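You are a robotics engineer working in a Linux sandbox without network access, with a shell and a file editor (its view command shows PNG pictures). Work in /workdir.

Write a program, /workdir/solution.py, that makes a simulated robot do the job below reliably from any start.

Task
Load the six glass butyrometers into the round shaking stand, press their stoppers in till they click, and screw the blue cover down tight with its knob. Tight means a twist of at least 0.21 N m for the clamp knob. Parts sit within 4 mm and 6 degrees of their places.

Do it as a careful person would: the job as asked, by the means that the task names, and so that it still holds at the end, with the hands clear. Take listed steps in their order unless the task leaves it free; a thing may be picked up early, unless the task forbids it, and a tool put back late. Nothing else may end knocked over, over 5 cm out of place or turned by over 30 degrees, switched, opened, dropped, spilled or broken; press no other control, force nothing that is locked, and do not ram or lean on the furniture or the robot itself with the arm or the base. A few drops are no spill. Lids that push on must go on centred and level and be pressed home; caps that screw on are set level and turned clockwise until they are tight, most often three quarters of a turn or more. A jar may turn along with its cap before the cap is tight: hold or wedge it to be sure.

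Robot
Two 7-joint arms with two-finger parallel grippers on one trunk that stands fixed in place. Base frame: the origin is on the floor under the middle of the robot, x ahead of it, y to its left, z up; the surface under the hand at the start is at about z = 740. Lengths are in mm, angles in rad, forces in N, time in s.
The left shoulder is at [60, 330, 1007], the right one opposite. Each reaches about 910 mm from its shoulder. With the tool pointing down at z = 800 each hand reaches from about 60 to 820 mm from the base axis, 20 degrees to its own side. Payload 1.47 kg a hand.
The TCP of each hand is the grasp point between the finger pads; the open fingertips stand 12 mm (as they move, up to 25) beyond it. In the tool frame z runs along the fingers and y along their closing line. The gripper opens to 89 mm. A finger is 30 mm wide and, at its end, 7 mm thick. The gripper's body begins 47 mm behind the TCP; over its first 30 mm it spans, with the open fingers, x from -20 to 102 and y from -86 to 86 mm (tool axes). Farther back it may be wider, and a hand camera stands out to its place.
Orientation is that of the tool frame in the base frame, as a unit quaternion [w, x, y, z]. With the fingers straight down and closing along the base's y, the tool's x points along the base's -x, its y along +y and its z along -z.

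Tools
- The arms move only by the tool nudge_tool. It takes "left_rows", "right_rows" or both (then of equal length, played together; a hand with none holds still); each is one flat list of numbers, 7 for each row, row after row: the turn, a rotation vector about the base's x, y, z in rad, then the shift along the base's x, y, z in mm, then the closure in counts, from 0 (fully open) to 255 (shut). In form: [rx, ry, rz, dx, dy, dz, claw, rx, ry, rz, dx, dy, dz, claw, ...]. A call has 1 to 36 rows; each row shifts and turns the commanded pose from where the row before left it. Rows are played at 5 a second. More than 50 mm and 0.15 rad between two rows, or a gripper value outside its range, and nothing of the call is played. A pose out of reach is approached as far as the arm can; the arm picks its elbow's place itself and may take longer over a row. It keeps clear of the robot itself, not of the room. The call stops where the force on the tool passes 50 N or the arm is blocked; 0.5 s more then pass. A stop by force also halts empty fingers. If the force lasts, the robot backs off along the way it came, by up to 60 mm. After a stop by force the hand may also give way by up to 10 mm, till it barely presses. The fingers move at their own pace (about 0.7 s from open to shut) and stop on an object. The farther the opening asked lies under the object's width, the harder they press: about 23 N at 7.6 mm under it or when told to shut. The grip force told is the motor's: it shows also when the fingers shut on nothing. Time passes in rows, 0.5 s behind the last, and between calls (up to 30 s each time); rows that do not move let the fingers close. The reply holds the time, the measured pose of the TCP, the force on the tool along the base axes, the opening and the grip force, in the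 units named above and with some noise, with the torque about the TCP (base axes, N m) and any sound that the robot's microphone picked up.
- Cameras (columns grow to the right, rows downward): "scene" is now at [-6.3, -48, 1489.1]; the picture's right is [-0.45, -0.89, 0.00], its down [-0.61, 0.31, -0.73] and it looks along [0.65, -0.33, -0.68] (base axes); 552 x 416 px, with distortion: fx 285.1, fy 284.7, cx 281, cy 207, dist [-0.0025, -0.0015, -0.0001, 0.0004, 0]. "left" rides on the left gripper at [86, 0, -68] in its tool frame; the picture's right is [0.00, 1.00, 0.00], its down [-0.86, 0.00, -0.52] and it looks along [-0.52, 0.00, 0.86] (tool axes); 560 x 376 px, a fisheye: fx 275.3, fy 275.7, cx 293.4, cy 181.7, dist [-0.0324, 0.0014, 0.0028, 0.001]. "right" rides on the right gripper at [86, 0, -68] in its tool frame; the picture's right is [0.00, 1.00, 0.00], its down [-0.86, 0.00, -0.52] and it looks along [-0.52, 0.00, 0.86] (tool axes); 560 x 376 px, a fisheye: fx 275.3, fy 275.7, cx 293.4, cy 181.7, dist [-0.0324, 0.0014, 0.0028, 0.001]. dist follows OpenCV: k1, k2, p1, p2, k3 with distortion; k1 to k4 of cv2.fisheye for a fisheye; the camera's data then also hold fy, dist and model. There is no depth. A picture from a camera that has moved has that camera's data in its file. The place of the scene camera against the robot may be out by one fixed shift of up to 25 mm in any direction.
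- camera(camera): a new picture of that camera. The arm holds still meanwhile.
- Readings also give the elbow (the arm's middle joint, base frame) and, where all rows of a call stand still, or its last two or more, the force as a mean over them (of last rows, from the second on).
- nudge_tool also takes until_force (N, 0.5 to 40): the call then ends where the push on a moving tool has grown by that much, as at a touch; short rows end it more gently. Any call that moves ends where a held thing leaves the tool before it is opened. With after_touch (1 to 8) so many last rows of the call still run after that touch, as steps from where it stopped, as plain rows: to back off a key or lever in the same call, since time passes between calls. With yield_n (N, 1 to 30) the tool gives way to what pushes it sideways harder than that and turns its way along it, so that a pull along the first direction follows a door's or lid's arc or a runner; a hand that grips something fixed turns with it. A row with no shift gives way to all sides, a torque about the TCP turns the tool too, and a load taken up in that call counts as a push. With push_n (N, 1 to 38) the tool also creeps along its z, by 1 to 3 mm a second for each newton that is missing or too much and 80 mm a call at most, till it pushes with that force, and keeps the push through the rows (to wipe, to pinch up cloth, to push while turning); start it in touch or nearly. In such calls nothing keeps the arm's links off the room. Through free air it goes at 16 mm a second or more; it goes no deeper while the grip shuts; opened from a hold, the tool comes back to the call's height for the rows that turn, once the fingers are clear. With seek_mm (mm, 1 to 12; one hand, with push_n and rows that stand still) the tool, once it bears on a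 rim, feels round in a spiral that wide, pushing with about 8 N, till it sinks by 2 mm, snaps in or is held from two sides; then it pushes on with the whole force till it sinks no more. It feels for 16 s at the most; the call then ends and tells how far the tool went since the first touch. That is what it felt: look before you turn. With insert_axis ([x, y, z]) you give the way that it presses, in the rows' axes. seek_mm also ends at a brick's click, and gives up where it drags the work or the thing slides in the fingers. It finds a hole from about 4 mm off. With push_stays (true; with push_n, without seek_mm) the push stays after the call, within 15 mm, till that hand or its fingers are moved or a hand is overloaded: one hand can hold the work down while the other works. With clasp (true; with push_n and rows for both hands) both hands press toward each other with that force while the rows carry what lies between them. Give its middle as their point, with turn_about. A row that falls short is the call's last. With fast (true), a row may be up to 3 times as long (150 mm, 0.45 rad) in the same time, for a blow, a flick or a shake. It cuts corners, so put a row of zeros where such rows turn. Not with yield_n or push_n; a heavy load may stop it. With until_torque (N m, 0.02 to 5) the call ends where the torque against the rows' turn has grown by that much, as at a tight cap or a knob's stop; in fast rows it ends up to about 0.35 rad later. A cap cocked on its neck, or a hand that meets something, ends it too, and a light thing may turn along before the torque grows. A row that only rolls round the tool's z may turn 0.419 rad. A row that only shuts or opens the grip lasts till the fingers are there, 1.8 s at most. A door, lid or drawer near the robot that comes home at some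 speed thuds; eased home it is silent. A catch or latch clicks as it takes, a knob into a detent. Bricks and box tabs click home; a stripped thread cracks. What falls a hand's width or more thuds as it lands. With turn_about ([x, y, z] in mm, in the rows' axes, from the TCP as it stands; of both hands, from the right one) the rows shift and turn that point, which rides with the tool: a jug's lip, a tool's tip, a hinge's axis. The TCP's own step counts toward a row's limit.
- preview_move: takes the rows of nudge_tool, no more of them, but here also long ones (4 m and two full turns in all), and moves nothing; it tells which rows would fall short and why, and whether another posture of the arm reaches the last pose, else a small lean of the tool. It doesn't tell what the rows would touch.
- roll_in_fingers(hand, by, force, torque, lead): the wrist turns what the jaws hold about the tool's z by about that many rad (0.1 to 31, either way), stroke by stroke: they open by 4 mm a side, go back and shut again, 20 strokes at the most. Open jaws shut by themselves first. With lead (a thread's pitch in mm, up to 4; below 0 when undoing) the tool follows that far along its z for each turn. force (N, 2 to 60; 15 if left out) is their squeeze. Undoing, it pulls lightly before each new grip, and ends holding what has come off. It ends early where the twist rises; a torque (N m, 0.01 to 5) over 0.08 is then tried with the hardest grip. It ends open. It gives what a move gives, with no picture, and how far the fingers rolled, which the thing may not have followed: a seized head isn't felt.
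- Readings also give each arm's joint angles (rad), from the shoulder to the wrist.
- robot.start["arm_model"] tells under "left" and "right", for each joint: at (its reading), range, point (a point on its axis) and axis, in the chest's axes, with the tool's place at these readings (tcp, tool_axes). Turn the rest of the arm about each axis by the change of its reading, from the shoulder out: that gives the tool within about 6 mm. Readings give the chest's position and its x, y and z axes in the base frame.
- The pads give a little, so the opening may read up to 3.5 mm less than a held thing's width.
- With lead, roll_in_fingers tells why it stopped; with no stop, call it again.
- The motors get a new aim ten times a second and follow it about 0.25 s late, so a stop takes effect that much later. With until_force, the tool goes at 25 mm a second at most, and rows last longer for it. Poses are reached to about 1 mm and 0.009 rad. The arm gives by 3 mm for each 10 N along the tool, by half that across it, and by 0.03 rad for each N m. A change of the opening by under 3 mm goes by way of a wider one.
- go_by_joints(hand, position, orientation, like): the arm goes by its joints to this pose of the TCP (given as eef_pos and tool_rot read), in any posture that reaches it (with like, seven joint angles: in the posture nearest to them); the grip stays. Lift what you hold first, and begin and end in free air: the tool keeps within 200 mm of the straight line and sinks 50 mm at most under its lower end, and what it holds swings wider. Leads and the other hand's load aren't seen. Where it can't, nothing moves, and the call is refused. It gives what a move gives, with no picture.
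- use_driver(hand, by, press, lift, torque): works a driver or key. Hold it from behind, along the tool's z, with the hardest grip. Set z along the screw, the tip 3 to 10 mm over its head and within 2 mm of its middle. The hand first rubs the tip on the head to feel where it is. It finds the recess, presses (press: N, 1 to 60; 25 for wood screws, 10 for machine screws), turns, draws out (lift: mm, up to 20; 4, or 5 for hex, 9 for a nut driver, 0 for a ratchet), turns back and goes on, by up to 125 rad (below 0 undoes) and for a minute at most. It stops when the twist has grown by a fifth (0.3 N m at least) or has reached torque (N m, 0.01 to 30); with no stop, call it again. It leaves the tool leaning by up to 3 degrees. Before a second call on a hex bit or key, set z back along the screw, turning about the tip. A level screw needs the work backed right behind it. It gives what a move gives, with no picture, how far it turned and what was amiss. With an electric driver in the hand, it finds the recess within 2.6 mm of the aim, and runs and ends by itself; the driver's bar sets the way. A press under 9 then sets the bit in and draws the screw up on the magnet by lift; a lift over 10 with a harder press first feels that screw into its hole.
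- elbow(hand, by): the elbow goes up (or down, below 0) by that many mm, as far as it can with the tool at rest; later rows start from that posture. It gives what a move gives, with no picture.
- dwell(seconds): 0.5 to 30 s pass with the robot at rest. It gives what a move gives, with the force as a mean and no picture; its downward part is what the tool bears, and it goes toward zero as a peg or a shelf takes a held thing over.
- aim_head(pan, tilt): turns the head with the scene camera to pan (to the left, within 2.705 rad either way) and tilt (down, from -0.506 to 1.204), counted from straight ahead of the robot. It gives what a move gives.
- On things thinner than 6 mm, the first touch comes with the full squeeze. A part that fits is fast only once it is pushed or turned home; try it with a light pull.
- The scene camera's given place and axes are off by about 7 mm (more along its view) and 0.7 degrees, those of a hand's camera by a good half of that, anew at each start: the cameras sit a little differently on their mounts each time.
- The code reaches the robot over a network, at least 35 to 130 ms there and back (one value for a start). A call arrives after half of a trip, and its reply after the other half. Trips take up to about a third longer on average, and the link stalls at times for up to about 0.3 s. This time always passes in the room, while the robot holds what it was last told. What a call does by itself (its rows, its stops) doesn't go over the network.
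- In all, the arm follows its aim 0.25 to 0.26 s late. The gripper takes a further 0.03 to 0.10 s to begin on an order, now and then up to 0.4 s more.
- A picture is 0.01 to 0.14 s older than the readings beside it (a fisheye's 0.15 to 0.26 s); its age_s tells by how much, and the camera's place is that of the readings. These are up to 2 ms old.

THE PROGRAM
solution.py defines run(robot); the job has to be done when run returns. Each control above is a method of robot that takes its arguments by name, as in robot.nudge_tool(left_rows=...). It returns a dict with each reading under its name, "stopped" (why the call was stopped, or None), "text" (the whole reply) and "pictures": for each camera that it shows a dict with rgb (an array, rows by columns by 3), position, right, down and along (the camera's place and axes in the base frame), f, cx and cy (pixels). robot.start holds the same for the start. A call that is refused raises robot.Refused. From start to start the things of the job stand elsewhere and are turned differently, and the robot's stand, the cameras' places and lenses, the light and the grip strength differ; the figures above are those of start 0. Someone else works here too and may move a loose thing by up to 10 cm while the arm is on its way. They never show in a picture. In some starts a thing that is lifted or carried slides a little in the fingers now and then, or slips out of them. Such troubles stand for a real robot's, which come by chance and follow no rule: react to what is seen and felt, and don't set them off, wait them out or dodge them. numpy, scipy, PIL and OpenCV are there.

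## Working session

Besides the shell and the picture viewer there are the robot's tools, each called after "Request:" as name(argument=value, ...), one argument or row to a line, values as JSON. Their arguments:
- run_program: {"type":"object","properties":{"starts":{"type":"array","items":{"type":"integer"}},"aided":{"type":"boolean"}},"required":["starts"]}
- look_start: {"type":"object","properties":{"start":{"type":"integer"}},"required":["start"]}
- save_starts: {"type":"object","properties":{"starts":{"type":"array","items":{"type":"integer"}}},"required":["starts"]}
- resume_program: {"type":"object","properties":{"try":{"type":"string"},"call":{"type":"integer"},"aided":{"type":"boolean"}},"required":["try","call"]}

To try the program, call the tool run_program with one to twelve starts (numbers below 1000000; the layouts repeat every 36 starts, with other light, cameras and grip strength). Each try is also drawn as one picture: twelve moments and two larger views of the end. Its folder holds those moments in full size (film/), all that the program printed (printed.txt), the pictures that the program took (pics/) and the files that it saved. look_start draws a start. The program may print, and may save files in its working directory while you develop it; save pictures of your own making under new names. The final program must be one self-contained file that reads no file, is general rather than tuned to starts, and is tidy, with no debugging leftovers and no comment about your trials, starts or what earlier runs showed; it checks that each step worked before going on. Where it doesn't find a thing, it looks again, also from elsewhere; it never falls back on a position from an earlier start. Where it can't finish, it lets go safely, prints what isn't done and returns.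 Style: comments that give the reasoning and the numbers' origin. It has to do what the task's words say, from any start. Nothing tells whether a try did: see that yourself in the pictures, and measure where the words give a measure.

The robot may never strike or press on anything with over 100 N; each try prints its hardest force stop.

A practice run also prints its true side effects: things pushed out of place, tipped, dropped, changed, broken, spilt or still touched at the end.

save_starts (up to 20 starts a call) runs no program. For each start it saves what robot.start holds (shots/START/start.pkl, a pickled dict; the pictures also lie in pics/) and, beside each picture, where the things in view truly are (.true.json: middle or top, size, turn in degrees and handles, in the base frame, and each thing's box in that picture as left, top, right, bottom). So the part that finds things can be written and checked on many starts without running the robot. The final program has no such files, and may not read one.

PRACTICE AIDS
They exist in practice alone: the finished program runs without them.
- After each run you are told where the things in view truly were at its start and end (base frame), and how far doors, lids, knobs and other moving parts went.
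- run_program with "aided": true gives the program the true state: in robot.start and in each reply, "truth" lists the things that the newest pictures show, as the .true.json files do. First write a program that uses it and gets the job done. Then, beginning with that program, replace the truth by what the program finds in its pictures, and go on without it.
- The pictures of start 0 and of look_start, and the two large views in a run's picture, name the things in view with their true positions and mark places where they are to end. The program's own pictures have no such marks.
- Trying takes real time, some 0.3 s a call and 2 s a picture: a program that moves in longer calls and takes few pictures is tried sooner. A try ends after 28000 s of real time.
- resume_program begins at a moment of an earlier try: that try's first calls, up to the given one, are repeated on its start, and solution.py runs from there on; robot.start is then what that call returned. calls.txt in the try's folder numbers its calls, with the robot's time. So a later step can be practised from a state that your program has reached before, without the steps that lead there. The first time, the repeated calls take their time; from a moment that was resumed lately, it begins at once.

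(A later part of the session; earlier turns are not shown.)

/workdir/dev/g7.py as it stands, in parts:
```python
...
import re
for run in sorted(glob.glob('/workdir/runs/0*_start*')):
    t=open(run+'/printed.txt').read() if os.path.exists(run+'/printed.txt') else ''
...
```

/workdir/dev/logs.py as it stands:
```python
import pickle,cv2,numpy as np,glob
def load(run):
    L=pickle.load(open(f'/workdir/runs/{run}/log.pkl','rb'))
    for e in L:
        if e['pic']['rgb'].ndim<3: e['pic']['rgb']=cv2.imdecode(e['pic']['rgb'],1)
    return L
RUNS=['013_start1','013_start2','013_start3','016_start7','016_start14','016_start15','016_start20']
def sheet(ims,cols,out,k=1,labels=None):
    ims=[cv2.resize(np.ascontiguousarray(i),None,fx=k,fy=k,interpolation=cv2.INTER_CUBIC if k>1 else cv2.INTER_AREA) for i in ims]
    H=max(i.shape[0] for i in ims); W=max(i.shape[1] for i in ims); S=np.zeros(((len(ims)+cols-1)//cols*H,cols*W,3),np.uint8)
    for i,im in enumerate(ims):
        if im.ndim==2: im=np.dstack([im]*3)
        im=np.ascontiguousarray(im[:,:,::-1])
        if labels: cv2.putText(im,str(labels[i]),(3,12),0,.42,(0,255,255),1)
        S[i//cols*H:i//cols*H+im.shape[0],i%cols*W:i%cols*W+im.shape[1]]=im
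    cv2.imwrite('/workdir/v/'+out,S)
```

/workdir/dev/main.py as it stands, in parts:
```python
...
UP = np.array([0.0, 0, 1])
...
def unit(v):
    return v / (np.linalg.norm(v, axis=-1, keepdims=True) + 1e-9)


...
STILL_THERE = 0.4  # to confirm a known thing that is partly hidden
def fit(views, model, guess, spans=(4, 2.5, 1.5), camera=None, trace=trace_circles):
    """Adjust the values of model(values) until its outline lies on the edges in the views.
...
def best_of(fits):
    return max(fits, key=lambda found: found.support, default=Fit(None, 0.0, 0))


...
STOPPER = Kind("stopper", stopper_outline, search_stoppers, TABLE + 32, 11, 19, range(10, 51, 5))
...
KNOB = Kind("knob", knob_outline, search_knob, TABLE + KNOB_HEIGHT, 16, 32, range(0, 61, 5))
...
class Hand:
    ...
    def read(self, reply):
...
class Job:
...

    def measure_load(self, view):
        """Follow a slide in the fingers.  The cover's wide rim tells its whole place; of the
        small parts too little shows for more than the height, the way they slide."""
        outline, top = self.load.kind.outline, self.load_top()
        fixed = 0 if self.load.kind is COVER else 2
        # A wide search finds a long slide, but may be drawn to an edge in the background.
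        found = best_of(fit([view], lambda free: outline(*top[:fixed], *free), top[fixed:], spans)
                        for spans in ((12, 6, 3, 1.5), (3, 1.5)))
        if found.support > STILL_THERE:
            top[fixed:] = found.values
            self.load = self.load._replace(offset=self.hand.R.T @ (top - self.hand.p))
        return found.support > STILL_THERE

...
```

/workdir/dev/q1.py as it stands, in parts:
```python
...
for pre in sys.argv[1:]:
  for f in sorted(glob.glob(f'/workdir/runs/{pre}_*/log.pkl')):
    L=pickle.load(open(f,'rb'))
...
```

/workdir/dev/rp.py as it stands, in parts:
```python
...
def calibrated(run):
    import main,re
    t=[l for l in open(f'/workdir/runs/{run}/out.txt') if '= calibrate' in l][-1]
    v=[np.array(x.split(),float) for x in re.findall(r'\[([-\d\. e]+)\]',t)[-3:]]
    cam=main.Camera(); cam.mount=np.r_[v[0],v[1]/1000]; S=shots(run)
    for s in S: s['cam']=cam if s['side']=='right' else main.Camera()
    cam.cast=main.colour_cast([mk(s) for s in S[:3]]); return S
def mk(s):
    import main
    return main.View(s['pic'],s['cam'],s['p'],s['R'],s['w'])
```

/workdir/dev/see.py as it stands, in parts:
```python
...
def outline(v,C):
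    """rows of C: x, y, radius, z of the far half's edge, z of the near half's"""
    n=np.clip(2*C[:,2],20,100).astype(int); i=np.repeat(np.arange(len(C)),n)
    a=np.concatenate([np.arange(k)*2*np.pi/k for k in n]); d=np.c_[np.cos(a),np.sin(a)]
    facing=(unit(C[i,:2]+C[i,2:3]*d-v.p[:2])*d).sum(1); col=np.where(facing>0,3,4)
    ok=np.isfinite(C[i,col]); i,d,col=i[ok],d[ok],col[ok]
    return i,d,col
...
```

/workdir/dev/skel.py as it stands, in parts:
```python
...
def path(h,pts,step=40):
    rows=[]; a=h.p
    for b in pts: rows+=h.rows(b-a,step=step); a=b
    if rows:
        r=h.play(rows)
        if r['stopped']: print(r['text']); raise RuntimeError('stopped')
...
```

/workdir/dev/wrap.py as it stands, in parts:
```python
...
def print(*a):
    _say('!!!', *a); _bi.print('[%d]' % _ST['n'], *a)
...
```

View /workdir/v/g9.png

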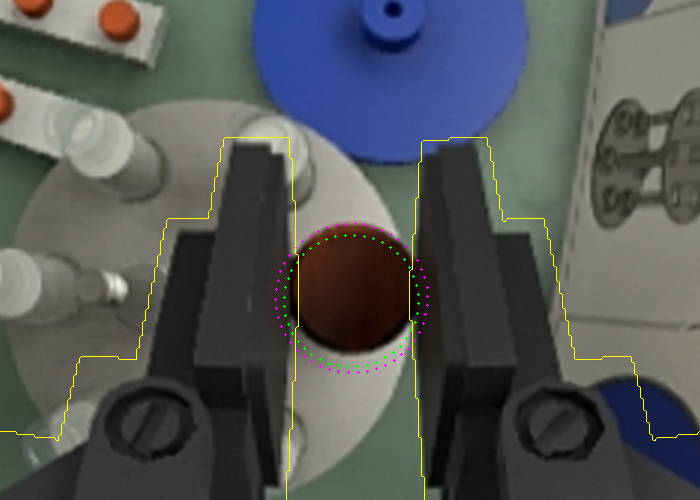

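```bash
cd /workdir/dev; cat > g10.py <<'E'
from rp import *
import main,re,os
from main import *
rows=[]
num=lambda t:np.array(t.replace(',',' ').split(),float)
for d in sorted(glob.glob('/workdir/runs/0*_start*'))[::-1]:
    run=os.path.basename(d)
    if not os.path.exists(d+'/log.pkl') or not os.path.exists(d+'/out.txt') or int(run[:3])<28: continue
    T=open(d+'/out.txt').read().split('\n')
    if not any('= calibrate' in l for l in T) or not any('measure_load' in l and 'TRUE' in l for l in T): continue
    try: S={s['i']:s for s in calibrated(run)}
    except Exception as e: continue
    top=None
    for l in T:
        m=re.search(r'= carry None top \[([^\]]+)\] w ([\d.]+)',l)
        if m: top=num(m[1]); w=float(m[2])
        m=re.search(r'^\[(\d+) .*= measure_load (\w+) top \[([^\]]+)\] w [\d.]+ TRUE \[([^\]]+)\] \[([^\]]+)\] tilt (\d+)',l)
        if m and top is not None and int(m[1]) in S:
            c=num(m[4]); ft=num(m[5]); h=ft[1]-ft[0]; kind=STOPPER if w<24 else KNOB if h<27 else None
            if kind:
                s=S[int(m[1])]; v=mk(s); true=np.array([*c[:2],ft[1]]); R=s['R']; H=unit(R[:,0]*[1,1,0]); res=[]
                for ways in (UP,unit(np.cross(R[:,1],top-v.eye)*[1,1,9])):
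                    f=best_of(fit([v],lambda x:kind.outline(*(top+x[0]*ways)),[0.],sp) for sp in ((12,6,3,1.5),(3,1.5)))
                    new=top+f.values[0]*ways*(f.support>STILL_THERE); res+=[(new-true)@H,(new-true)[2],f.support]
                rows.append((run,kind.name,round(np.degrees(np.arccos(-R[2,2]))/5)*5,(top-true)@H,(top-true)[2],*res))
            top=None
pickle.dump(rows,open('/tmp/g10.pkl','wb'))
for k in ('stopper','knob'):
  for t in sorted({r[2] for r in rows if r[1]==k}):
    A=np.array([r[3:] for r in rows if r[1]==k and r[2]==t]); f=lambda a:'%5.1f±%.1f max%4.1f'%(a.mean(),a.std(),np.abs(a).max())
    print(k,t,len(A),'| prior h',f(A[:,0]),'z',f(A[:,1]),'| old z',f(A[:,3]),'s%.2f'%A[:,4].mean(),'| new h',f(A[:,5]),'z',f(A[:,6]),'s%.2f'%A[:,7].mean())
for r in rows:
    if max(abs(r[4]),abs(r[6]),abs(r[9]))>2.5: print(r[:3],np.round(r[3:],1))
E
export OMP_NUM_THREADS=1 OPENBLAS_NUM_THREADS=1; time python g10.py; cat q1.py
```

```text
stopper 10 101 | prior h  -0.7±0.8 max 2.4 z  -0.5±0.5 max 1.9 | old z   0.1±0.9 max 3.4 s0.59 | new h  -0.8±0.7 max 2.4 z   0.0±0.8 max 2.9 s0.58
stopper 15 37 | prior h  -0.4±0.8 max 1.9 z  -0.4±0.7 max 3.1 | old z   0.1±0.6 max 1.9 s0.67 | new h  -0.5±0.8 max 2.0 z  -0.0±0.5 max 1.3 s0.66
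stopper 20 12 | prior h  -0.2±1.2 max 3.3 z  -0.4±0.7 max 1.8 | old z  -0.1±1.3 max 2.6 s0.69 | new h  -0.2±1.1 max 2.8 z  -0.2±0.9 max 2.0 s0.69
stopper 25 7 | prior h  -0.9±0.7 max 1.7 z  -0.2±0.3 max 0.8 | old z   0.1±1.1 max 2.3 s0.80 | new h  -0.9±0.6 max 1.7 z  -0.0±0.8 max 1.7 s0.82
stopper 30 4 | prior h  -0.7±0.6 max 1.2 z  -0.1±0.9 max 1.3 | old z   0.4±2.4 max 3.3 s0.64 | new h  -0.8±0.5 max 1.3 z   0.1±1.6 max 2.3 s0.68
stopper 35 1 | prior h   0.4±0.0 max 0.4 z  -1.2±0.0 max 1.2 | old z   0.7±0.0 max 0.7 s0.90 | new h   0.1±0.0 max 0.1 z  -0.5±0.0 max 0.5 s0.86
stopper 40 1 | prior h  -0.6±0.0 max 0.6 z  -1.1±0.0 max 1.1 | old z  -4.3±0.0 max 4.3 s0.88 | new h  -0.1±0.0 max 0.1 z  -1.7±0.0 max 1.7 s1.00
stopper 45 2 | prior h  -1.0±0.6 max 1.6 z  -0.6±0.6 max 1.2 | old z  -1.3±1.7 max 3.0 s0.81 | new h  -0.9±0.5 max 1.4 z  -0.7±0.6 max 1.3 s0.82
stopper 50 4 | prior h  -1.1±0.4 max 1.5 z  -0.3±0.8 max 1.7 | old z   3.2±9.3 max18.7 s0.41 | new h  -0.6±0.8 max 1.2 z  -0.3±1.0 max 1.9 s0.67
stopper 60 1 | prior h   0.9±0.0 max 0.9 z  -1.0±0.0 max 1.0 | old z  -4.6±0.0 max 4.6 s0.56 | new h   0.3±0.0 max 0.3 z  -1.6±0.0 max 1.6 s1.00
knob 0 22 | prior h  -0.8±0.6 max 1.9 z  -0.1±0.4 max 0.8 | old z   0.8±0.7 max 2.4 s0.60 | new h  -0.9±0.6 max 2.1 z   0.7±0.7 max 2.3 s0.59
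knob 20 4 | prior h  -0.8±0.6 max 1.4 z  -0.2±0.3 max 0.6 | old z  -0.4±1.1 max 1.5 s0.53 | new h  -0.8±0.4 max 1.2 z  -0.4±0.8 max 1.3 s0.55
('054_start8', 'stopper', 45) [-1.6 -1.2 -1.6 -3.   0.6 -1.4 -1.3  0.6]
('054_start8', 'stopper', 40) [-0.6 -1.1 -0.6 -4.3  0.9 -0.1 -1.7  1. ]
('054_start5', 'stopper', 30) [0.4 1.3 0.4 3.1 0.8 0.  2.2 0.9]
('054_start34', 'stopper', 60) [ 0.9 -1.   0.9 -4.6  0.6  0.3 -1.6  1. ]
('054_start2', 'stopper', 20) [-3.3  0.8 -3.3 -2.6  0.4 -2.8 -1.5  0.5]
('054_start19', 'stopper', 50) [-1.5  0.  -1.5 18.7  0.5  0.7  0.4  1. ]
('054_start19', 'stopper', 50) [-0.5 -1.7 -0.5 -6.1  0.5 -1.1 -1.9  1. ]
('054_start19', 'stopper', 30) [-1.2 -1.1 -1.2 -3.3  0.5 -0.8 -2.3  0.6]
('034_start44', 'stopper', 15) [ 1.4 -3.1  1.4 -0.2  0.5  1.  -0.8  0.4]
('034_start42', 'stopper', 10) [0.6 0.2 0.6 3.4 0.5 0.2 2.9 0.5]
import pickle,glob,sys,numpy as np
np.set_printoptions(suppress=True,precision=2,linewidth=200)
RG=np.array([[-3.05433, 3.05433], [-2.02458, 2.05949], [-3.05433, 3.05433], [-0.05236, 3.15905], [-3.05433, 3.05433], [-1.65806, 3.10669], [-3.05433, 3.05433]])
for pre in sys.argv[1:]:
  for f in sorted(glob.glob(f'/workdir/runs/{pre}_*/log.pkl')):
    L=pickle.load(open(f,'rb'))
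    E=[(i,r['right_joint angles'],tag,r['text']) for i,(n,kw,r,tag) in enumerate(L) if 'right_joint angles' in r]
    Q=np.array([e[1] for e in E]); k=[j for j,e in enumerate(E) if 'take_posts' in e[2]][-1]; Q=Q[k:]; E=E[k:]
    m=np.minimum(Q-RG[:,0],RG[:,1]-Q)
    j=Q[:,5].argmin()
    print(f.split('/')[-2],'post',Q[0],'margins',m.min(0).round(1),'q6min %.2f'%Q[j,5],E[j][2].split('/')[1],'short',sum('at its end' in e[3] for e in E))
real	0m37.642s
user	0m35.974s
sys	0m1.093s
```

```bash
cd /workdir && diff dev/main.py solution.py && wc solution.py && grep -n "^def \|^class " solution.py
```

```text
 1768 11397 88725 solution.py
26:class Trouble(Exception):
64:def tube_outline(x, y, top):
71:def stopper_outline(x, y, top):
75:def cover_outline(x, y, top):
79:def underside_outline(x, y, bottom):
83:def knob_outline(x, y, top):
87:def hole_places(stand):
92:def stand_outline(stand, holes):
120:def unit(v):
124:def among(xy, places, radius):
128:def lean(azimuth, tilt):
133:def hand_boxes(opening):
147:def pivot_and_wrist(p, R):
154:def spare_reach(p, R):
158:def within_reach(p, R, spare=6):
169:def way_up(foot, R, height):
175:def rod(xy, radius, foot, top):
181:def drum(xy, radius, top):
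189:def hand_gap(p, R, opening, balls):
197:def arm_gap(p, R, balls):
206:def over_tips(point, R):
211:def grasp_point(xy, tip, R):
223:def ease(spot, opening, R):
233:def best_leans(spots, opening, tilts, azimuths=range(-80, 61, 10)):
246:def choose_leans(spots, opening, tilts):
259:def holds(spot, opening, axis):
279:def easiest_move(here, goals):
290:def pad_points(limits):
301:def detour(start, end, posts, reachable):
321:class Camera:
330:class View:
380:def ramp(value, low, high):
389:def orange(view):
394:def blue(view):
399:def green(view):
404:def black(view):
412:def white(view):
416:def tan(view):
422:def colour_cast(views):
430:def grid(middle, half, step, z):
436:def top_view(views, colour, points):
442:def peaks(score, least, apart):
451:def search_discs(views, middle, half, colour, z, inner, outer):
460:def search_stoppers(views, middle, half):
464:def search_fallen_stoppers(views, middle, half):
469:def search_cover(views, middle, half, top=TABLE + COVER_HEIGHT):
473:def search_knob(views, middle, half):
477:def search_tubes(views, middle, half):
499:def search_stand(views, middle, half, holes, turn):
532:def trace_circles(view, outline):
551:def trace_cylinders(view, rims):
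572:def find_edges(view, points, normals, span):
600:def fit(views, model, guess, spans=(4, 2.5, 1.5), camera=None, trace=trace_circles):
625:def best_of(fits):
641:def fit_part(views, kind, guess, top=None):
645:def rims(kind, top, axis):
654:def attitudes(*tilts):
659:def fit_leaning_tube(views, hole):
667:def fit_fallen(views, kind, xy):
702:def knob_is_overturned(views, xy):
710:def finger_middle(views):
729:def pocket_turn(view, near):
754:class Hand:
952:class Job:
1767:def run(robot):
```

```bash
cd /workdir && sed -n 1,330p dev/main.py
```

```text
"""Load six butyrometers into the shaking stand, stopper them and clamp the cover on.

The right hand does the work and finds everything with its own camera.  The left
hand only lends its camera, to see the pockets in the underside of the cover.

All parts are round and stand upright, so each is modelled as a few level circles.
A coarse search by colour or by edges proposes places; fitting the circles to the
edges in the pictures then measures and confirms them.

Every step is checked.  A failed check raises Trouble: the hand puts back what it
holds, looks over the table anew and takes that step again.  A part that has slipped
out of the fingers is searched for and stood upright before it is used.

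Lengths are in mm and in the base frame.  Angles are in rad, but the azimuth and
tilt of the tool are in degrees.
"""
from collections import namedtuple

import cv2
import numpy as np
from scipy.ndimage import distance_transform_edt, gaussian_filter, map_coordinates, maximum_filter, spline_filter
from scipy.optimize import least_squares
from scipy.spatial.transform import Rotation


class Trouble(Exception):
    """A step did not go as it should."""


# ---------------------------------------------------------------- the parts
# The table's height is given.  The sizes of the parts are as measured in
# calibrated pictures and by touch.

TABLE = 740.0
TRAY = TABLE + 18             # top of the stoppers' trays
RACK = TABLE + 123.5          # upper plate of the tubes' racks
PLATE = TABLE + 126.2         # upper plate of the stand
POST_TOP = TABLE + 203        # the 16 mm post in its middle ...
STUD_TOP = TABLE + 250        # ... goes on as an 8 mm stud
HOLE_CIRCLE = 52.0            # radius on which its six holes lie
TUBE_TOP = TABLE + 196        # the same in the rack and in the stand
TUBE_LENGTH = 190.0
STOPPER_HOME = TUBE_TOP + 14  # top of a stopper that has clicked in
STOPPER_LENGTH = 26.0
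COVER_HEIGHT = 30.0           # up to the top of its hub
COVER_RADIUS = 72.0
COVER_FACE = TABLE + 9        # upper face of its disc while it lies on the table
COVER_HOME = TABLE + 235.5    # hub's top with the stoppers in the 5 mm deep pockets
KNOB_HEIGHT = 23.0
KNOB_SET = TABLE + 266        # knob's top where it rests on the start of the thread
KNOB_HOME = COVER_HOME + KNOB_HEIGHT
THREAD_PITCH = 1.25           # M8
TWIST = 0.29                  # N m: the 0.21 asked for, and four times the sensor's noise

EMPTY, LOADED, STOPPERED = range(3)   # what a hole of the stand holds
UP = np.array([0.0, 0, 1])

# An outline has a row for each circle: x, y, radius, height of the half that is
# farther from the camera, height of the nearer half.  An upright cylinder seen
# from above is bounded by the far half of its top and the near half of its foot.
UNSEEN = np.nan


def tube_outline(x, y, top):
    """Top of the milk, top of the tan layer under it, and the rack's hole."""
    return np.array([[x, y, 10.65, top - 27.1, top - 27.1],
                     [x, y, 10.5, UNSEEN, top - 61],
                     [x, y, 13.0, UNSEEN, RACK]])


def stopper_outline(x, y, top):
    return np.array([[x, y, 10.0, top - 2, top - 13.7]])


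def cover_outline(x, y, top):
    return np.array([[x, y, 71.8, top - 21, top - 21.4]])


def underside_outline(x, y, bottom):
    return np.array([[x, y, COVER_RADIUS, bottom, bottom + 7]])


def knob_outline(x, y, top):
    return np.array([[x, y, 15.9, top - 2.6, top - 22.8]])


def hole_places(stand):
    angles = stand[2] + np.arange(6) * np.pi / 3
    return stand[:2] + HOLE_CIRCLE * np.c_[np.cos(angles), np.sin(angles)]


def stand_outline(stand, holes):
    """The stand at (x, y, turn), with what its holes hold."""
    rows = [[stand[0], stand[1], 72.0, PLATE, UNSEEN]]
    for (x, y), held in zip(hole_places(stand), holes):
        rows.append([x, y, 12.5, UNSEEN, PLATE])
        if held == LOADED:
            rows.extend(tube_outline(x, y, TUBE_TOP)[:2])
        elif held == STOPPERED:
            rows.extend(stopper_outline(x, y, STOPPER_HOME))
    return np.array(rows)


# ---------------------------------------------------------------- reach and room

# From the arm model: the shoulder, the length from the TCP back to the flange's
# pivot, the wrist's sideways step there, and the stretched arm up to the wrist.
SHOULDER = np.array([60.0, -330.0, 1007.0])
HAND_LENGTH, WRIST_STEP, ARM_LENGTH = 246.8, 76.0, 648.8
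TABLE_REACH = 880             # so far from the shoulder these reach a thing on the table
FINGERTIP = 24.0              # so far beyond the TCP the half shut fingers end
FINGER_HALF_WIDTH = 15.0
FULL_OPENING = 89.0
CRUISE = STUD_TOP + 50        # TCP height at which fingers and a small load clear the stud

# Middle and half side of the square of table that the right arm can work on.
WORK_MIDDLE, WORK_HALF = np.array([660.0, -350.0]), 380


def unit(v):
    return v / (np.linalg.norm(v, axis=-1, keepdims=True) + 1e-9)


def among(xy, places, radius):
    return any(np.linalg.norm(place - xy) < radius for place in places)


def lean(azimuth, tilt):
    """Tool pointing down, its camera towards the azimuth, its fingers swung that way by tilt."""
    return Rotation.from_euler("ZY", [azimuth, -tilt], degrees=True).as_matrix() @ np.diag([1.0, -1, -1])


def hand_boxes(opening):
    """One side of the gripper as boxes in the tool frame (low corner, high corner).

    Five boxes for the finger and its links, three for the body, one for the plug
    at its back and one for the camera.
    """
    h = opening / 2
    return np.array([[-15, h, -18, 15, h + 7, 24], [-9, h + 7, -20, 9, h + 14, 14],
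                     [-13, h + 3, -55, 13, h + 19, -13], [-9, h + 19, -45, 9, h + 36, -22],
                     [-9, h + 36, -70, 9, h + 54, -33], [-20, -1, -62, 20, 58, -48],
                     [-25, -1, -75, 25, 58, -62], [-38, -1, -150, 38, 58, -75],
                     [-58, -1, -115, -20, 25, -72], [20, -1, -110, 104, 25, -47]], float)


def pivot_and_wrist(p, R):
    axis = R[:, 2]
    pivot = p - HAND_LENGTH * axis
    inward = SHOULDER - pivot
    return pivot, pivot + WRIST_STEP * unit(inward - axis * (inward @ axis))


def spare_reach(p, R):
    return ARM_LENGTH - np.linalg.norm(pivot_and_wrist(p, R)[1] - SHOULDER)


def within_reach(p, R, spare=6):
    """p, drawn level towards the shoulder until the arm reaches it with this much to spare."""
    p = np.array(p, float)
    step = 2 * unit((SHOULDER - p) * [1, 1, 0])
    for _ in range(200):
        if spare_reach(p, R) >= spare:
            break
        p += step
    return p


def way_up(foot, R, height):
    """Way points straight up from foot, but kept within reach, which shrinks with height."""
    levels = np.linspace(foot[2], height, int(abs(height - foot[2]) // 45) + 2)[1:]
    return [within_reach([*foot[:2], z], R) for z in levels if height > foot[2] + 3]


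def rod(xy, radius, foot, top):
    """An upright obstacle as balls: rows of x, y, z, radius."""
    last = top - 0.6 * radius
    return np.array([[*xy[:2], z, radius] for z in [*np.arange(foot, last, radius), last]])


def drum(xy, radius, top):
    """The wall of a wide round obstacle, as balls.  It goes down to the table even
    where the thing overhangs, since the hand comes from above."""
    angles = np.linspace(0, 2 * np.pi, 28, endpoint=False)
    ring = xy[:2] + (radius - 8) * np.c_[np.cos(angles), np.sin(angles)]
    return np.array([[x, y, z, 8] for z in np.arange(top - 6, TABLE, -16) for x, y in ring])


def hand_gap(p, R, opening, balls):
    local = (balls[:, :3] - p) @ R
    local[:, 1] = np.abs(local[:, 1])
    boxes = hand_boxes(opening)
    outside = np.maximum(np.maximum(boxes[:, :3] - local[:, None], local[:, None] - boxes[:, 3:]), 0)
    return (np.linalg.norm(outside, axis=2).min(1) - balls[:, 3]).min(initial=np.inf)


def arm_gap(p, R, balls):
    """Room round the wrist and the end of the forearm, which are taken as five balls."""
    pivot, wrist = pivot_and_wrist(p, R)
    back = unit(SHOULDER - wrist)
    arm = np.array([[*(pivot + 60 * R[:, 2]), 48], [*pivot, 62], [*wrist, 75],
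                    [*(wrist + 70 * back), 75], [*(wrist + 140 * back), 70]])
    return (np.linalg.norm(balls[:, None, :3] - arm[:, :3], axis=2) - arm[:, 3] - balls[:, 3:]).min(initial=np.inf)


def over_tips(point, R):
    """How high a point of the tool frame is over the lowest corner of the fingers."""
    return R[2] @ (point - [0, 0, FINGERTIP]) + FINGER_HALF_WIDTH * abs(R[2, 0])


def grasp_point(xy, tip, R):
    """The TCP that sets the pads astride the upright axis at xy, their lowest corner at height tip."""
    # The part of the pads that reaches lowest: 16 mm beyond the TCP, and farther back with more tilt.
    pad = R @ [-np.clip(np.degrees(np.arcsin(R[2, 0])) / 4, -8, 8), 0, 16]
    return np.array([xy[0] - pad[0], xy[1] - pad[1], tip + over_tips(np.zeros(3), R)])


# A place that the hand must get to: the fingertips' height there, how far it must
# be able to rise from it, and the obstacles around it.
Spot = namedtuple("Spot", "xy tip rise balls")


def ease(spot, opening, R):
    """Above 0 where the pose is possible; about 1 with 25 mm of reach to spare, 12 mm
    of room at the hand and 30 mm at the arm, whose elbow the robot places itself."""
    p = grasp_point(spot.xy, spot.tip, R)
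    margins = np.array([min(spare_reach(p, R), spare_reach(p + [0, 0, spot.rise], R)) / 25,
                        hand_gap(p, R, opening, spot.balls) / 12, arm_gap(p, R, spot.balls) / 30])
    worst = min(margins.min(), 1)
    return worst + 0.1 * np.minimum(margins, 1.6).sum() if worst > 0 else worst - 1


def best_leans(spots, opening, tilts, azimuths=range(-80, 61, 10)):
    """An orientation for each spot, all of one tilt so that a part stays upright between them,
    and the ease of the hardest.  The azimuths span what the last joint's range allows."""
    options = []
    for tilt in tilts:
        eases = np.array([[ease(spot, opening, lean(a, tilt)) for a in azimuths] for spot in spots])
        # Other things being equal: little tilt, and the camera facing away from the shoulder.
        scores = eases - 0.0025 * tilt - 0.0008 * np.abs(np.add(azimuths, 20))
        hardest, score = eases.max(1).min(), scores.max(1).min() + 0.1 * scores.max(1).sum()
        options.append(((hardest > 0, score), [lean(azimuths[i], tilt) for i in scores.argmax(1)], hardest))
    return max(options, key=lambda option: option[0])[1:]


def choose_leans(spots, opening, tilts):
    """Where things stand so close that the usual leans fail, finer steps and steeper tilts are tried."""
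    leans, hardest = best_leans(spots, opening, tilts)
    if hardest <= 0 and len(tilts) > 1:
        leans, hardest = best_leans(spots, opening, np.arange(tilts[0], 61, 2.5), range(-85, 61, 5))
    if hardest <= 0:
        raise Trouble("the hand has no reach or no room for this")
    return leans


Hold = namedtuple("Hold", "ease xy axis tilt R")


def holds(spot, opening, axis):
    """The easiest hold on a part with this axis, for each angle between the tool and that axis.

    The fingers close level and square to the axis.  Tilted by under -32 degrees the
    camera would meet the table, by over 62 the gripper's back.
    """
    best = {}
    for azimuth in range(-120, 61, 5):     # half a turn, all that the last joint allows
        along, across, down = axis @ lean(azimuth, 0)
        slant = np.degrees(np.arctan2(-along, -down))
        for angle in range(-180, 180, 10):
            tilt = (angle + slant + 180) % 360 - 180
            if abs(across) < 0.09 and -32 < tilt < 62:      # the pads straighten 5 degrees of skew
                R = lean(azimuth, tilt)
                hold = Hold(ease(spot, opening, R) - 0.0025 * abs(tilt), spot.xy, axis, tilt, R)
                if hold.ease > (best[angle].ease if angle in best else 0):
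                    best[angle] = hold
    return best


def easiest_move(here, goals):
    """The two holds that take a part from here to one of the goals in one grip, or None.

    It is taken with the tool tilted forward only: taken the other way, a low part
    would sit at the very corner of the pads that is uppermost when it is put down.
    """
    angles = {angle for angle, hold in here.items() if hold.tilt > -6}
    pairs = [(here[angle], there[angle]) for there in goals for angle in angles & there.keys()]
    return max(pairs, key=lambda pair: min(pair[0].ease, pair[1].ease), default=None)


def pad_points(limits):
    """Where between the pads a thing can be held, the deepest place first, so that for each
    (orientation, height) in limits the fingers reach no more than that below it."""
    def depth(point):
        return min(FINGERTIP - point[2], FINGER_HALF_WIDTH - abs(point[0]))

    points = [np.array([x, 0.0, z]) for z in range(14, 22) for x in sorted(range(-11, 12), key=abs)]
    points = [p for p in points if all(over_tips(p, R) <= height for R, height in limits)]
    return sorted(points, key=depth, reverse=True)


def detour(start, end, posts, reachable):
    """A way point that takes a hanging tube from start to end, wide of the posts (x, y, radius)."""
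    def gap(a, b):
        along = np.clip((posts[:, :2] - a) @ (b - a) / max((b - a) @ (b - a), 1e-9), 0, 1)
        return (np.linalg.norm(a + along[:, None] * (b - a) - posts[:, :2], axis=1) - posts[:, 2]).min()

    def merit(via):
        # 28 mm from the tube's axis is room enough; beyond that the shorter way wins.
        length = np.linalg.norm(via - start) + np.linalg.norm(end - via)
        return min(gap(start, via), gap(via, end), 28) - 0.02 * length

    options = grid((start + end) / 2, 140, 10, 0)[..., :2].reshape(-1, 2)
    for via in sorted(options, key=merit, reverse=True):
        if reachable(via) and min(gap(start, via), gap(via, end)) > 14:
            return via
    raise Trouble("there is no free way for the tube")


# ---------------------------------------------------------------- seeing

class Camera:
    """What is learnt about a hand camera."""
    PLACE = np.array([86.0, 0, -68])      # in the tool frame, as given

    def __init__(self):
        self.mount = np.zeros(6)          # shift and turn against its given pose, in its own axes
        self.cast = np.zeros(3)           # colour cast, as logarithms


class View:
```

```bash
cd /workdir && sed -n 330,760p dev/main.py
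```

```text
class View:
    """A fisheye picture, and which of its pixels show the room rather than the hand."""

    def __init__(self, picture, camera, p, R, opening):
        self.camera, self.p, self.R, self.opening = camera, p, R, opening
        self.place = np.array(picture["position"], float)
        self.axes = Rotation.from_matrix(np.array([picture[k] for k in ("right", "down", "along")]).T).as_matrix()
        self.focal = np.array([picture["f"], picture["fy"]])
        self.middle = np.array([picture["cx"], picture["cy"]])
        self.distortion = picture["dist"]
        rgb = picture["rgb"].astype(np.float32)
        # Square roots even out the grain, the power 1.5 leaves a blurred edge in its true
        # place, and differences of logarithms don't depend on the brightness.
        self.tone = np.sqrt(rgb)
        self.splines = [spline_filter(rgb[..., c] ** 1.5) for c in range(3)]
        self.log = np.log(cv2.GaussianBlur(rgb, (0, 0), 0.7) + 4)
        self.mask_hand()

    def mask_hand(self):
        free = np.zeros(self.tone.shape[:2], np.uint8)
        cv2.circle(free, tuple(int(c) for c in self.middle), int(1.03 * self.focal[0]), 1, -1)  # the lens's circle
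        free[[0, -1]] = free[:, [0, -1]] = 0
        lattice = np.stack(np.meshgrid(*[[0, 0.5, 1]] * 3), -1).reshape(-1, 3)
        for box in hand_boxes(self.opening)[:7]:
            for side in (1, -1):
                corners = self.project(self.p + (box[:3] + lattice * (box[3:] - box[:3])) * [1, side, 1] @ self.R.T)
                cv2.fillConvexPoly(free, cv2.convexHull(corners.round().astype(np.int32)), 0)
        self.free = cv2.erode(free, np.ones((5, 5))).astype(np.float32)

    @property
    def eye(self):
        return self.place + self.axes @ self.camera.mount[:3]

    def project(self, points):
        local = (points - self.eye) @ self.axes @ Rotation.from_rotvec(self.camera.mount[3:]).as_matrix()
        radius = np.hypot(local[..., 0], local[..., 1]) + 1e-9
        angle = np.arctan2(radius, local[..., 2])
        # Far outside the picture the polynomial would fold back into it, hence the cap.
        bent = angle * np.polyval([*self.distortion[::-1], 1], np.minimum(angle ** 2, 2.5))
        return local[..., :2] * (bent / radius)[..., None] * self.focal + self.middle

    def sample(self, image, points):
        """The image's values at a 2-D array of points, and whether each point is in sight."""
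        pixels = self.project(points).astype(np.float32)
        return cv2.remap(image, pixels, None, cv2.INTER_LINEAR), cv2.remap(self.free, pixels, None, cv2.INTER_NEAREST)

    def colours(self):
        return np.moveaxis(self.log - self.camera.cast.astype(np.float32), 2, 0)


def ramp(value, low, high):
    return np.clip((value - low) / (high - low), 0, 1)


# Colour maps, from 0 to 1.  Each ramp lies about midway between the part's colour
# and its surroundings', in logarithms of the white-balanced channels.
TABLE_TINT = np.array([-0.175, 0, -0.115])    # the green mat against the gripper's white housing


def orange(view):
    r, g, b = view.colours()
    return ramp(r - g, 0.35, 0.55) * ramp(g - b, 0.15, 0.35)


def blue(view):
    r, g, b = view.colours()
    return ramp(b - np.maximum(r, g), 0.12, 0.3)


def green(view):
    r, g, b = view.colours()
    return ramp(g - (r + b) / 2, 0.06, 0.1) * ramp(g - r, 0.0, 0.05)


def black(view):
    """Darker than the mat, and neither its shade nor the cover's deep blue."""
    r, g, b = view.colours()
    mat = green(view)
    lit = view.log[..., 1][mat * view.free > 0.9]
    return ramp((np.median(lit) if lit.size else 0) - view.log.max(2), 0.1, 0.5) * (1 - mat) * ramp(b - r, 0.4, 0.2)


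def white(view):
    return ramp(np.ptp(view.colours(), axis=0), 0.3, 0.15) * (1 - green(view))


def tan(view):
    """How much yellower than grey, leaving out the stoppers' orange."""
    r, g, b = view.colours()
    return np.where(r - g > 0.35, 0, np.minimum(r, g) - b)


def colour_cast(views):
    """The mat covers over half of the table, so the greener half of the table is mat."""
    samples = [view.sample(view.log, grid(WORK_MIDDLE, WORK_HALF, 8, TABLE)) for view in views]
    tints = np.vstack([values[seen > 0] for values, seen in samples])
    tints -= tints[:, 1:2].copy()
    return np.median(tints[tints.sum(1) <= np.median(tints.sum(1))], 0) - TABLE_TINT


def grid(middle, half, step, z):
    steps = np.arange(-half, half + step / 2, step)
    x, y = np.meshgrid(middle[0] + steps, middle[1] + steps, indexing="ij")
    return np.stack([x, y, np.full_like(x, z)], -1)


def top_view(views, colour, points):
    """A colour map on a level plane, averaged over the views: what lies in that plane stays sharp."""
    values, seen = np.moveaxis([view.sample(colour(view), points) for view in views], 1, 0)
    return (values * seen).sum(0) / np.maximum(seen.sum(0), 1)


def peaks(score, least, apart):
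    """Indices of the local maxima, best first."""
    cells = np.argwhere((score == maximum_filter(score, apart)) & (score > least))
    return sorted(map(tuple, cells), key=lambda cell: -score[cell])


CELL = 2    # mm; step of the coarse searches, fine enough for the fit to take over


def search_discs(views, middle, half, colour, z, inner, outer):
    """Places at height z that have the colour out to radius inner, and not just beyond radius outer."""
    points = grid(middle, half, CELL, z)
    radius = np.linalg.norm(grid((0, 0), CELL * (outer // CELL + 4), CELL, 0), axis=-1)
    disc, surround = radius <= inner, (radius >= outer) & (radius <= outer + 6)
    score = cv2.filter2D(top_view(views, colour, points), -1, disc / disc.sum() - surround / surround.sum())
    return [points[cell][:2] for cell in peaks(score, 0.3, 2 * (inner // CELL) + 1)]


def search_stoppers(views, middle, half):
    return search_discs(views, middle, half, orange, TRAY + 9, 7, 15)


def search_fallen_stoppers(views, middle, half):
    """A height midway between those of a stopper on the table and one on a tray serves for both."""
    return search_discs(views, middle, half, orange, TRAY, 7, 18)


def search_cover(views, middle, half, top=TABLE + COVER_HEIGHT):
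    return search_discs(views, middle, half, blue, top - 21, 66, 80)


def search_knob(views, middle, half):
    return search_discs(views, middle, half, black, TABLE + 12, 12, 23)


def search_tubes(views, middle, half):
    """The glass hardly shows; a tube is a tan band over the rack with white milk above it."""
    points = grid(middle, half, CELL, TUBE_TOP - 66.5)
    total = count = 0
    for view in views:
        tint, milk = tan(view), white(view)
        level = (view.eye - points) * [1, 1, 0]
        away, facing = np.linalg.norm(level, axis=-1), unit(level)
        across = np.cross(facing, [0, 0, 1])
        band = np.mean([view.sample(tint, points + 11 * (np.cos(a) * facing + np.sin(a) * across))[0]
                        for a in (-0.7, 0, 0.7)], 0)
        above, above_seen = view.sample(tint, points + 11 * facing + [0, 0, 13])
        below, below_seen = view.sample(tint, points + 16 * facing - [0, 0, 6])
        column = np.min([view.sample(milk, points + [0, 0, z])[0] for z in (22, 30, 39)], 0)
        # From straight above the milk hides the band, and from afar it is too thin.
        usable = above_seen * below_seen * (away > 0.25 * (view.eye[2] - PLATE)) * (away < 420)
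        total = total + usable * column * np.clip(band - np.maximum(above, below), -0.1, 0.3)
        count = count + usable
    score = total / np.maximum(count, min(len(views), 2))
    return [points[cell][:2] for cell in peaks(score, 0.04, 11)]


def search_stand(views, middle, half, holes, turn):
    """Likely poses of the stand, within 30 degrees of turn.

    Its steel may look white, grey or green, so only the directions of edges count.
    They are held as complex numbers of twice their angle, which drops their sign.
    """
    turns = turn + np.radians(np.arange(-30, 30, 3))
    outlines = [stand_outline(np.array([0, 0, t]), holes) for t in turns]
    heights = np.fmax(outlines[0][:, 3], outlines[0][:, 4])
    offsets = grid((0, 0), 78, CELL, 0) @ [1, 1j, 0]
    scores = weight = 0
    for z in np.unique(heights):
        points = grid(middle, half, CELL, z)
        total = count = 0
        for view in views:
            tones, seen = view.sample(view.tone, points)
            dx, dy = np.gradient(cv2.GaussianBlur(tones, (0, 0), 0.8), axis=(0, 1))
            edge = ((dx + 1j * dy) ** 2).sum(2)
            total, count = total + seen * edge / (np.abs(edge) + 0.25), count + seen
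        field = total / np.maximum(count, 1)
        matches = []
        for outline in outlines:
            rays = [(offsets - complex(x, y), r) for x, y, r in outline[heights == z, :3]]
            rings = sum(np.exp(-0.5 * ((np.abs(ray) - r) / 1.5) ** 2 + 2j * np.angle(ray)) for ray, r in rays)
            matches.append(cv2.filter2D(field.real, -1, rings.real) + cv2.filter2D(field.imag, -1, rings.imag))
        scores, weight = scores + np.array(matches), weight + np.abs(rings).sum()
    return [np.array([*points[cell][:2], turns[scores[:, cell[0], cell[1]].argmax()]])
            for cell in peaks(scores.max(0) / weight, 0.1, 13)]


# Each of the two ways to trace a model in a view returns a function that gives
# points on the model's outline, and the outline's normals there in the picture.

def trace_circles(view, outline):
    middles = np.c_[outline[:, :2], np.fmax(outline[:, 3], outline[:, 4])]
    radii = view.focal[0] * outline[:, 2] / np.linalg.norm(middles - view.eye, axis=1)
    counts = np.clip(2 * radii, 20, 120).astype(int)      # a point for about every third pixel
    circle = np.repeat(np.arange(len(outline)), counts)
    angles = np.concatenate([np.arange(n) * 2 * np.pi / n for n in counts])
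    outward = np.c_[np.cos(angles), np.sin(angles)]
    far = ((outline[circle, :2] + outline[circle, 2:3] * outward - view.eye[:2]) * outward).sum(1) > 0
    column = np.where(far, 3, 4)
    shown = np.isfinite(outline[circle, column])
    circle, outward, column = circle[shown], outward[shown], column[shown]

    def locate(rows):
        return np.c_[rows[circle, :2] + rows[circle, 2:3] * outward, rows[circle, column]]

    onward = np.cross([0, 0, 0.1], np.c_[outward, np.zeros(len(outward))])
    return locate, unit(view.project(locate(outline) + onward) - view.project(locate(outline)))[:, ::-1] * [1, -1]


def trace_cylinders(view, rims):
    """A cylinder's outline is the hull of its two rims; where two overlap, neither shows an edge."""
    pixels = view.project(rims).astype(np.float32)
    hulls = [cv2.convexHull(points, returnPoints=False)[:, 0] for points in pixels]
    marks = []
    for k, hull in enumerate(hulls):
        others = [pixels[m, other] for m, other in enumerate(hulls) if m != k]
        for a, b in zip(hull, np.roll(hull, -1)):
            count = int(np.linalg.norm(pixels[k, b] - pixels[k, a]) / 3) + 1
            for share in (np.arange(count) + 0.5) / count:
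                pixel = tuple(map(float, pixels[k, a] + share * (pixels[k, b] - pixels[k, a])))
                if all(cv2.pointPolygonTest(other, pixel, True) < -1 for other in others):
                    marks.append((k, a, b, share))
    k, a, b, share = map(np.array, zip(*marks))

    def locate(points):
        return points[k, a] + share[:, None] * (points[k, b] - points[k, a])

    return locate, unit(pixels[k, b] - pixels[k, a])[:, ::-1] * [1, -1]


def find_edges(view, points, normals, span):
    """Look for the strongest edge within span pixels of each point, along its normal.

    Returns which points found one, the pixels found, and how many points were in sight.
    """
    pixels = view.project(points)
    steps = np.arange(-span - 0.5, span + 0.51, 0.25)
    probes = (pixels[:, None] + steps[:, None] * normals[:, None]).astype(np.float32)
    seen = cv2.remap(view.free, probes, None, cv2.INTER_NEAREST).min(1) > 0
    light = np.stack([map_coordinates(s, [probes[..., 1], probes[..., 0]], prefilter=False) for s in view.splines], -1)
    tones = light / (3 * (np.abs(light).mean(1, keepdims=True) + 8) ** (2 / 3))    # scaled like the square roots
    change = np.linalg.norm(tones[:, 4:] - tones[:, :-4], axis=-1)     # over one pixel
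    peak = change.argmax(1)
    # The grain makes changes of up to about 0.3.
    good = seen & (peak > 0) & (peak < change.shape[1] - 1) & (change.max(1) > 0.45)
    peak = np.clip(peak, 1, change.shape[1] - 2)
    before, at, after = (change[np.arange(len(peak)), peak + i] for i in (-1, 0, 1))
    offsets = steps[peak + 2] + 0.25 * (before - after) / (2 * (before - 2 * at + after) - 1e-9)
    return good, pixels + normals * offsets[:, None], seen.sum()


Fit = namedtuple("Fit", "values support seen")
# Support is the share of an outline that lies on edges.  Chance gives about 0.25,
# a round look-alike about 0.5, and the right thing in free sight over 0.8.
SURE = 0.62       # to tell what a thing is
STILL_THERE = 0.4  # to confirm a known thing that is partly hidden


def fit(views, model, guess, spans=(4, 2.5, 1.5), camera=None, trace=trace_circles):
    """Adjust the values of model(values) until its outline lies on the edges in the views.

    With camera, the last six values are that camera's mount.
    """
    def misses(values):
        if camera:
            camera.mount = values[-6:].copy()
        shape = model(values)
        return np.concatenate([((view.project(locate(shape)) - pixels) * normals).sum(1)[good]
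                               for view, (locate, normals), (good, pixels, _) in zip(views, traces, edges)])

    values = np.array(guess, float)
    for span in spans:
        shape = model(values)
        traces = [trace(view, shape) for view in views]
        edges = [find_edges(view, locate(shape), normals, span) for view, (locate, normals) in zip(views, traces)]
        seen = sum(found[2] for found in edges)
        if len(misses(values)) < len(values) + 8:
            return Fit(values, 0.0, seen)
        values = least_squares(misses, values, loss="cauchy", f_scale=span / 5, x_scale="jac", max_nfev=15).x
        remaining = misses(values)
    return Fit(values, (np.abs(remaining) < 0.8).sum() / max(seen, 20), seen)


def best_of(fits):
    return max(fits, key=lambda found: found.support, default=Fit(None, 0.0, 0))


# A kind of loose part: the height of its top where it waits, how far below that the
# fingertips go, its width between the pads, and the tilts of the tool that hold it well.
Kind = namedtuple("Kind", "name outline search top depth width tilts")
TUBE = Kind("butyrometer", tube_outline, search_tubes, TUBE_TOP, 20, 18, range(5, 46, 5))
STOPPER = Kind("stopper", stopper_outline, search_stoppers, TABLE + 32, 11, 19, range(10, 51, 5))
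COVER = Kind("cover", cover_outline, search_cover, TABLE + COVER_HEIGHT, 19, 31, range(10, 61, 5))
KNOB = Kind("knob", knob_outline, search_knob, TABLE + KNOB_HEIGHT, 16, 32, range(0, 61, 5))

# The cylinders that show of a part in any attitude: radius, and the depths of both rims under its top.
CYLINDERS = {TUBE: [(10.6, 27.1, 61)], STOPPER: [(10, 0, 13), (5.4, 13, 25)], KNOB: [(15.9, 0, 23)]}


def fit_part(views, kind, guess, top=None):
    return fit(views, lambda xy: kind.outline(*xy, top or kind.top), guess)


def rims(kind, top, axis):
    axis = unit(axis)
    side = unit(np.cross(axis, [0.8, 0.5, 0.33]))     # any direction off the axis will do
    angles = np.linspace(0, 2 * np.pi, 24, endpoint=False)[:, None]
    ring = np.cos(angles) * side + np.sin(angles) * np.cross(axis, side)
    return np.array([np.vstack([top - depth * axis + radius * ring for depth in depths])
                     for radius, *depths in CYLINDERS[kind]])


def attitudes(*tilts):
    """Axes at these tilts from upright, all round the compass."""
    return [-lean(heading, tilt)[:, 2] for tilt in tilts for heading in range(0, 360, 30 if tilt % 180 else 360)]


def fit_leaning_tube(views, hole):
    """Top and axis of a tube that stands in a hole, where it can lean by 26 degrees; None if there is none."""
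    pivot = np.array([*hole, RACK])
    best = best_of(fit(views, lambda arm: rims(TUBE, pivot + arm, arm), (TUBE_TOP - RACK) * axis, (6, 3, 1.5),
                       trace=trace_cylinders) for axis in attitudes(0, 11, 22))
    return (pivot + best.values, unit(best.values)) if best.support > SURE else None


def fit_fallen(views, kind, xy):
    """Top and axis of a stopper or knob that rests near xy on the table or a tray; None if there is none."""
    # Its body fills the space that has its colour in all views.
    colour = orange if kind is STOPPER else black
    levels = np.array([grid(xy, 30, CELL, z) for z in np.arange(TABLE, TRAY + 34, CELL)])
    values, seen = np.moveaxis([view.sample(colour(view), np.vstack(levels)) for view in views], 1, 0)
    filled = gaussian_filter((np.maximum(values, 1 - seen).min(0) * (seen.sum(0) > 1)).reshape(levels.shape[:3]),
                             2.5, mode="constant")
    middles = [levels[cell] for cell in peaks(filled, 0.5, 9)]
    if not middles:
        return None
    middle = min(middles, key=lambda p: np.linalg.norm(p[:2] - xy))

    def model(pose):
        return rims(kind, pose[:3], pose[3:])

    def rests(found):
        """On the table, on a tray, or with its plug in a tray's hole."""
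        points = model(found.values)
        low = points[..., 2].min()
        borne = min(abs(low - TABLE), abs(low - TRAY)) < 3 or (found.values[5] > 0 and TABLE < low < TRAY)
        return borne and among(points[0].mean(0)[:2], [middle[:2]], 9)

    guesses = [[*([*middle[:2], floor + 10] + 9 * axis), *axis]
               for floor in (TABLE, TRAY) for axis in attitudes(0, 30, 60, 90, 180)]
    fits = [fit(views, model, guess, (8, 4, 2, 1.5), trace=trace_cylinders) for guess in guesses]
    best = best_of(filter(rests, fits))
    if best.support < STILL_THERE:      # the trays may hide much of it
        return None
    axis = unit(best.values[3:])
    # Within the fit's error of 8 degrees of level or plumb, it rests flat.
    flat = axis * [1, 1, 0] if abs(axis[2]) < 0.14 else axis * UP if abs(axis[2]) > 0.99 else axis
    return best.values[:3], unit(flat)


def knob_is_overturned(views, xy):
    """Whether the dark bore shows in its upper face."""
    face = grid(xy, 10, 1, KNOB.top)
    radius = np.linalg.norm(face[..., :2] - xy, axis=-1)
    light = top_view(views, lambda view: view.log[..., 1], face)
    return light[(radius > 7) & (radius < 10)].mean() - light[radius < 2.5].mean() > 0.15


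def finger_middle(views):
    """Where along the tool's y the fingers meet, which may be 2 mm off the TCP as read.

    The open fingers are dark in every view and mirror each other about that place.
    """
    view = views[0]
    backdrop = np.percentile([v.log[..., 1] for v in views], 80, axis=0).astype(np.float32)
    y, z = np.meshgrid(view.opening / 2 + np.arange(-22, 25, 0.2), np.arange(-10, 30.0))

    def finger(side, middle):
        # Their outlines lie about 10 mm behind the middle of the pads.
        return view.sample(backdrop, view.p + np.stack([np.full_like(y, -10), middle + side * y, z], -1) @ view.R.T)[0]

    dark, bright = np.percentile(finger(1, 0), [20, 80])
    low, high = 0.7 * dark + 0.3 * bright, 0.3 * dark + 0.7 * bright
    return min(np.arange(-3, 3, 0.05),
               key=lambda m: np.abs(ramp(finger(1, m), low, high) - ramp(finger(-1, m), low, high)).mean())


def pocket_turn(view, near):
    """The turn of the six dark pockets in the cover's underside, whose middle is near that point."""
    for xy in search_discs([view], near, 130, blue, near[2], 66, 80)[:1]:
        found = fit([view], lambda v: underside_outline(*v), [*xy, near[2]], (6, 4, 2.5, 1.5))
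        x, y, z = found.values
        radius, angle = np.meshgrid(HOLE_CIRCLE + np.arange(-9, 10), np.radians(np.arange(360)), indexing="ij")
        points = np.stack([x + radius * np.cos(angle), y + radius * np.sin(angle), np.full_like(angle, z)], -1)
        shade = -view.sample(view.log[..., 2], points)[0].mean(0)
        sixfold = (shade * np.exp(6j * angle[0])).mean()
        # A pure sixfold wave would give 0.71 of the spread.
        if found.support > STILL_THERE and abs(sixfold) > 0.4 * shade.std():
            return np.angle(sixfold) / 6
    raise Trouble("the pockets under the cover can't be made out")


# ---------------------------------------------------------------- moving

BUMP = 12     # N; well above the noise and the weight of any part, so the hand has met something
# The table stands in a corner of the room, at 45 degrees to the robot.  An elbow that
# is 190 mm nearer to the side wall than the right shoulder has the forearm against it.
TO_WALL = unit(np.array([-1.0, -1, 0]))
ELBOW_STEP = 50   # about the most that one row moves it
ELBOW_LIMIT = 190 - ELBOW_STEP


class Hand:
    """One arm and its gripper, with its latest readings."""

    def __init__(self, robot, side):
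        self.robot, self.side = robot, side
        self.model = robot.start["arm_model"][side]
        self.camera = Camera()
```

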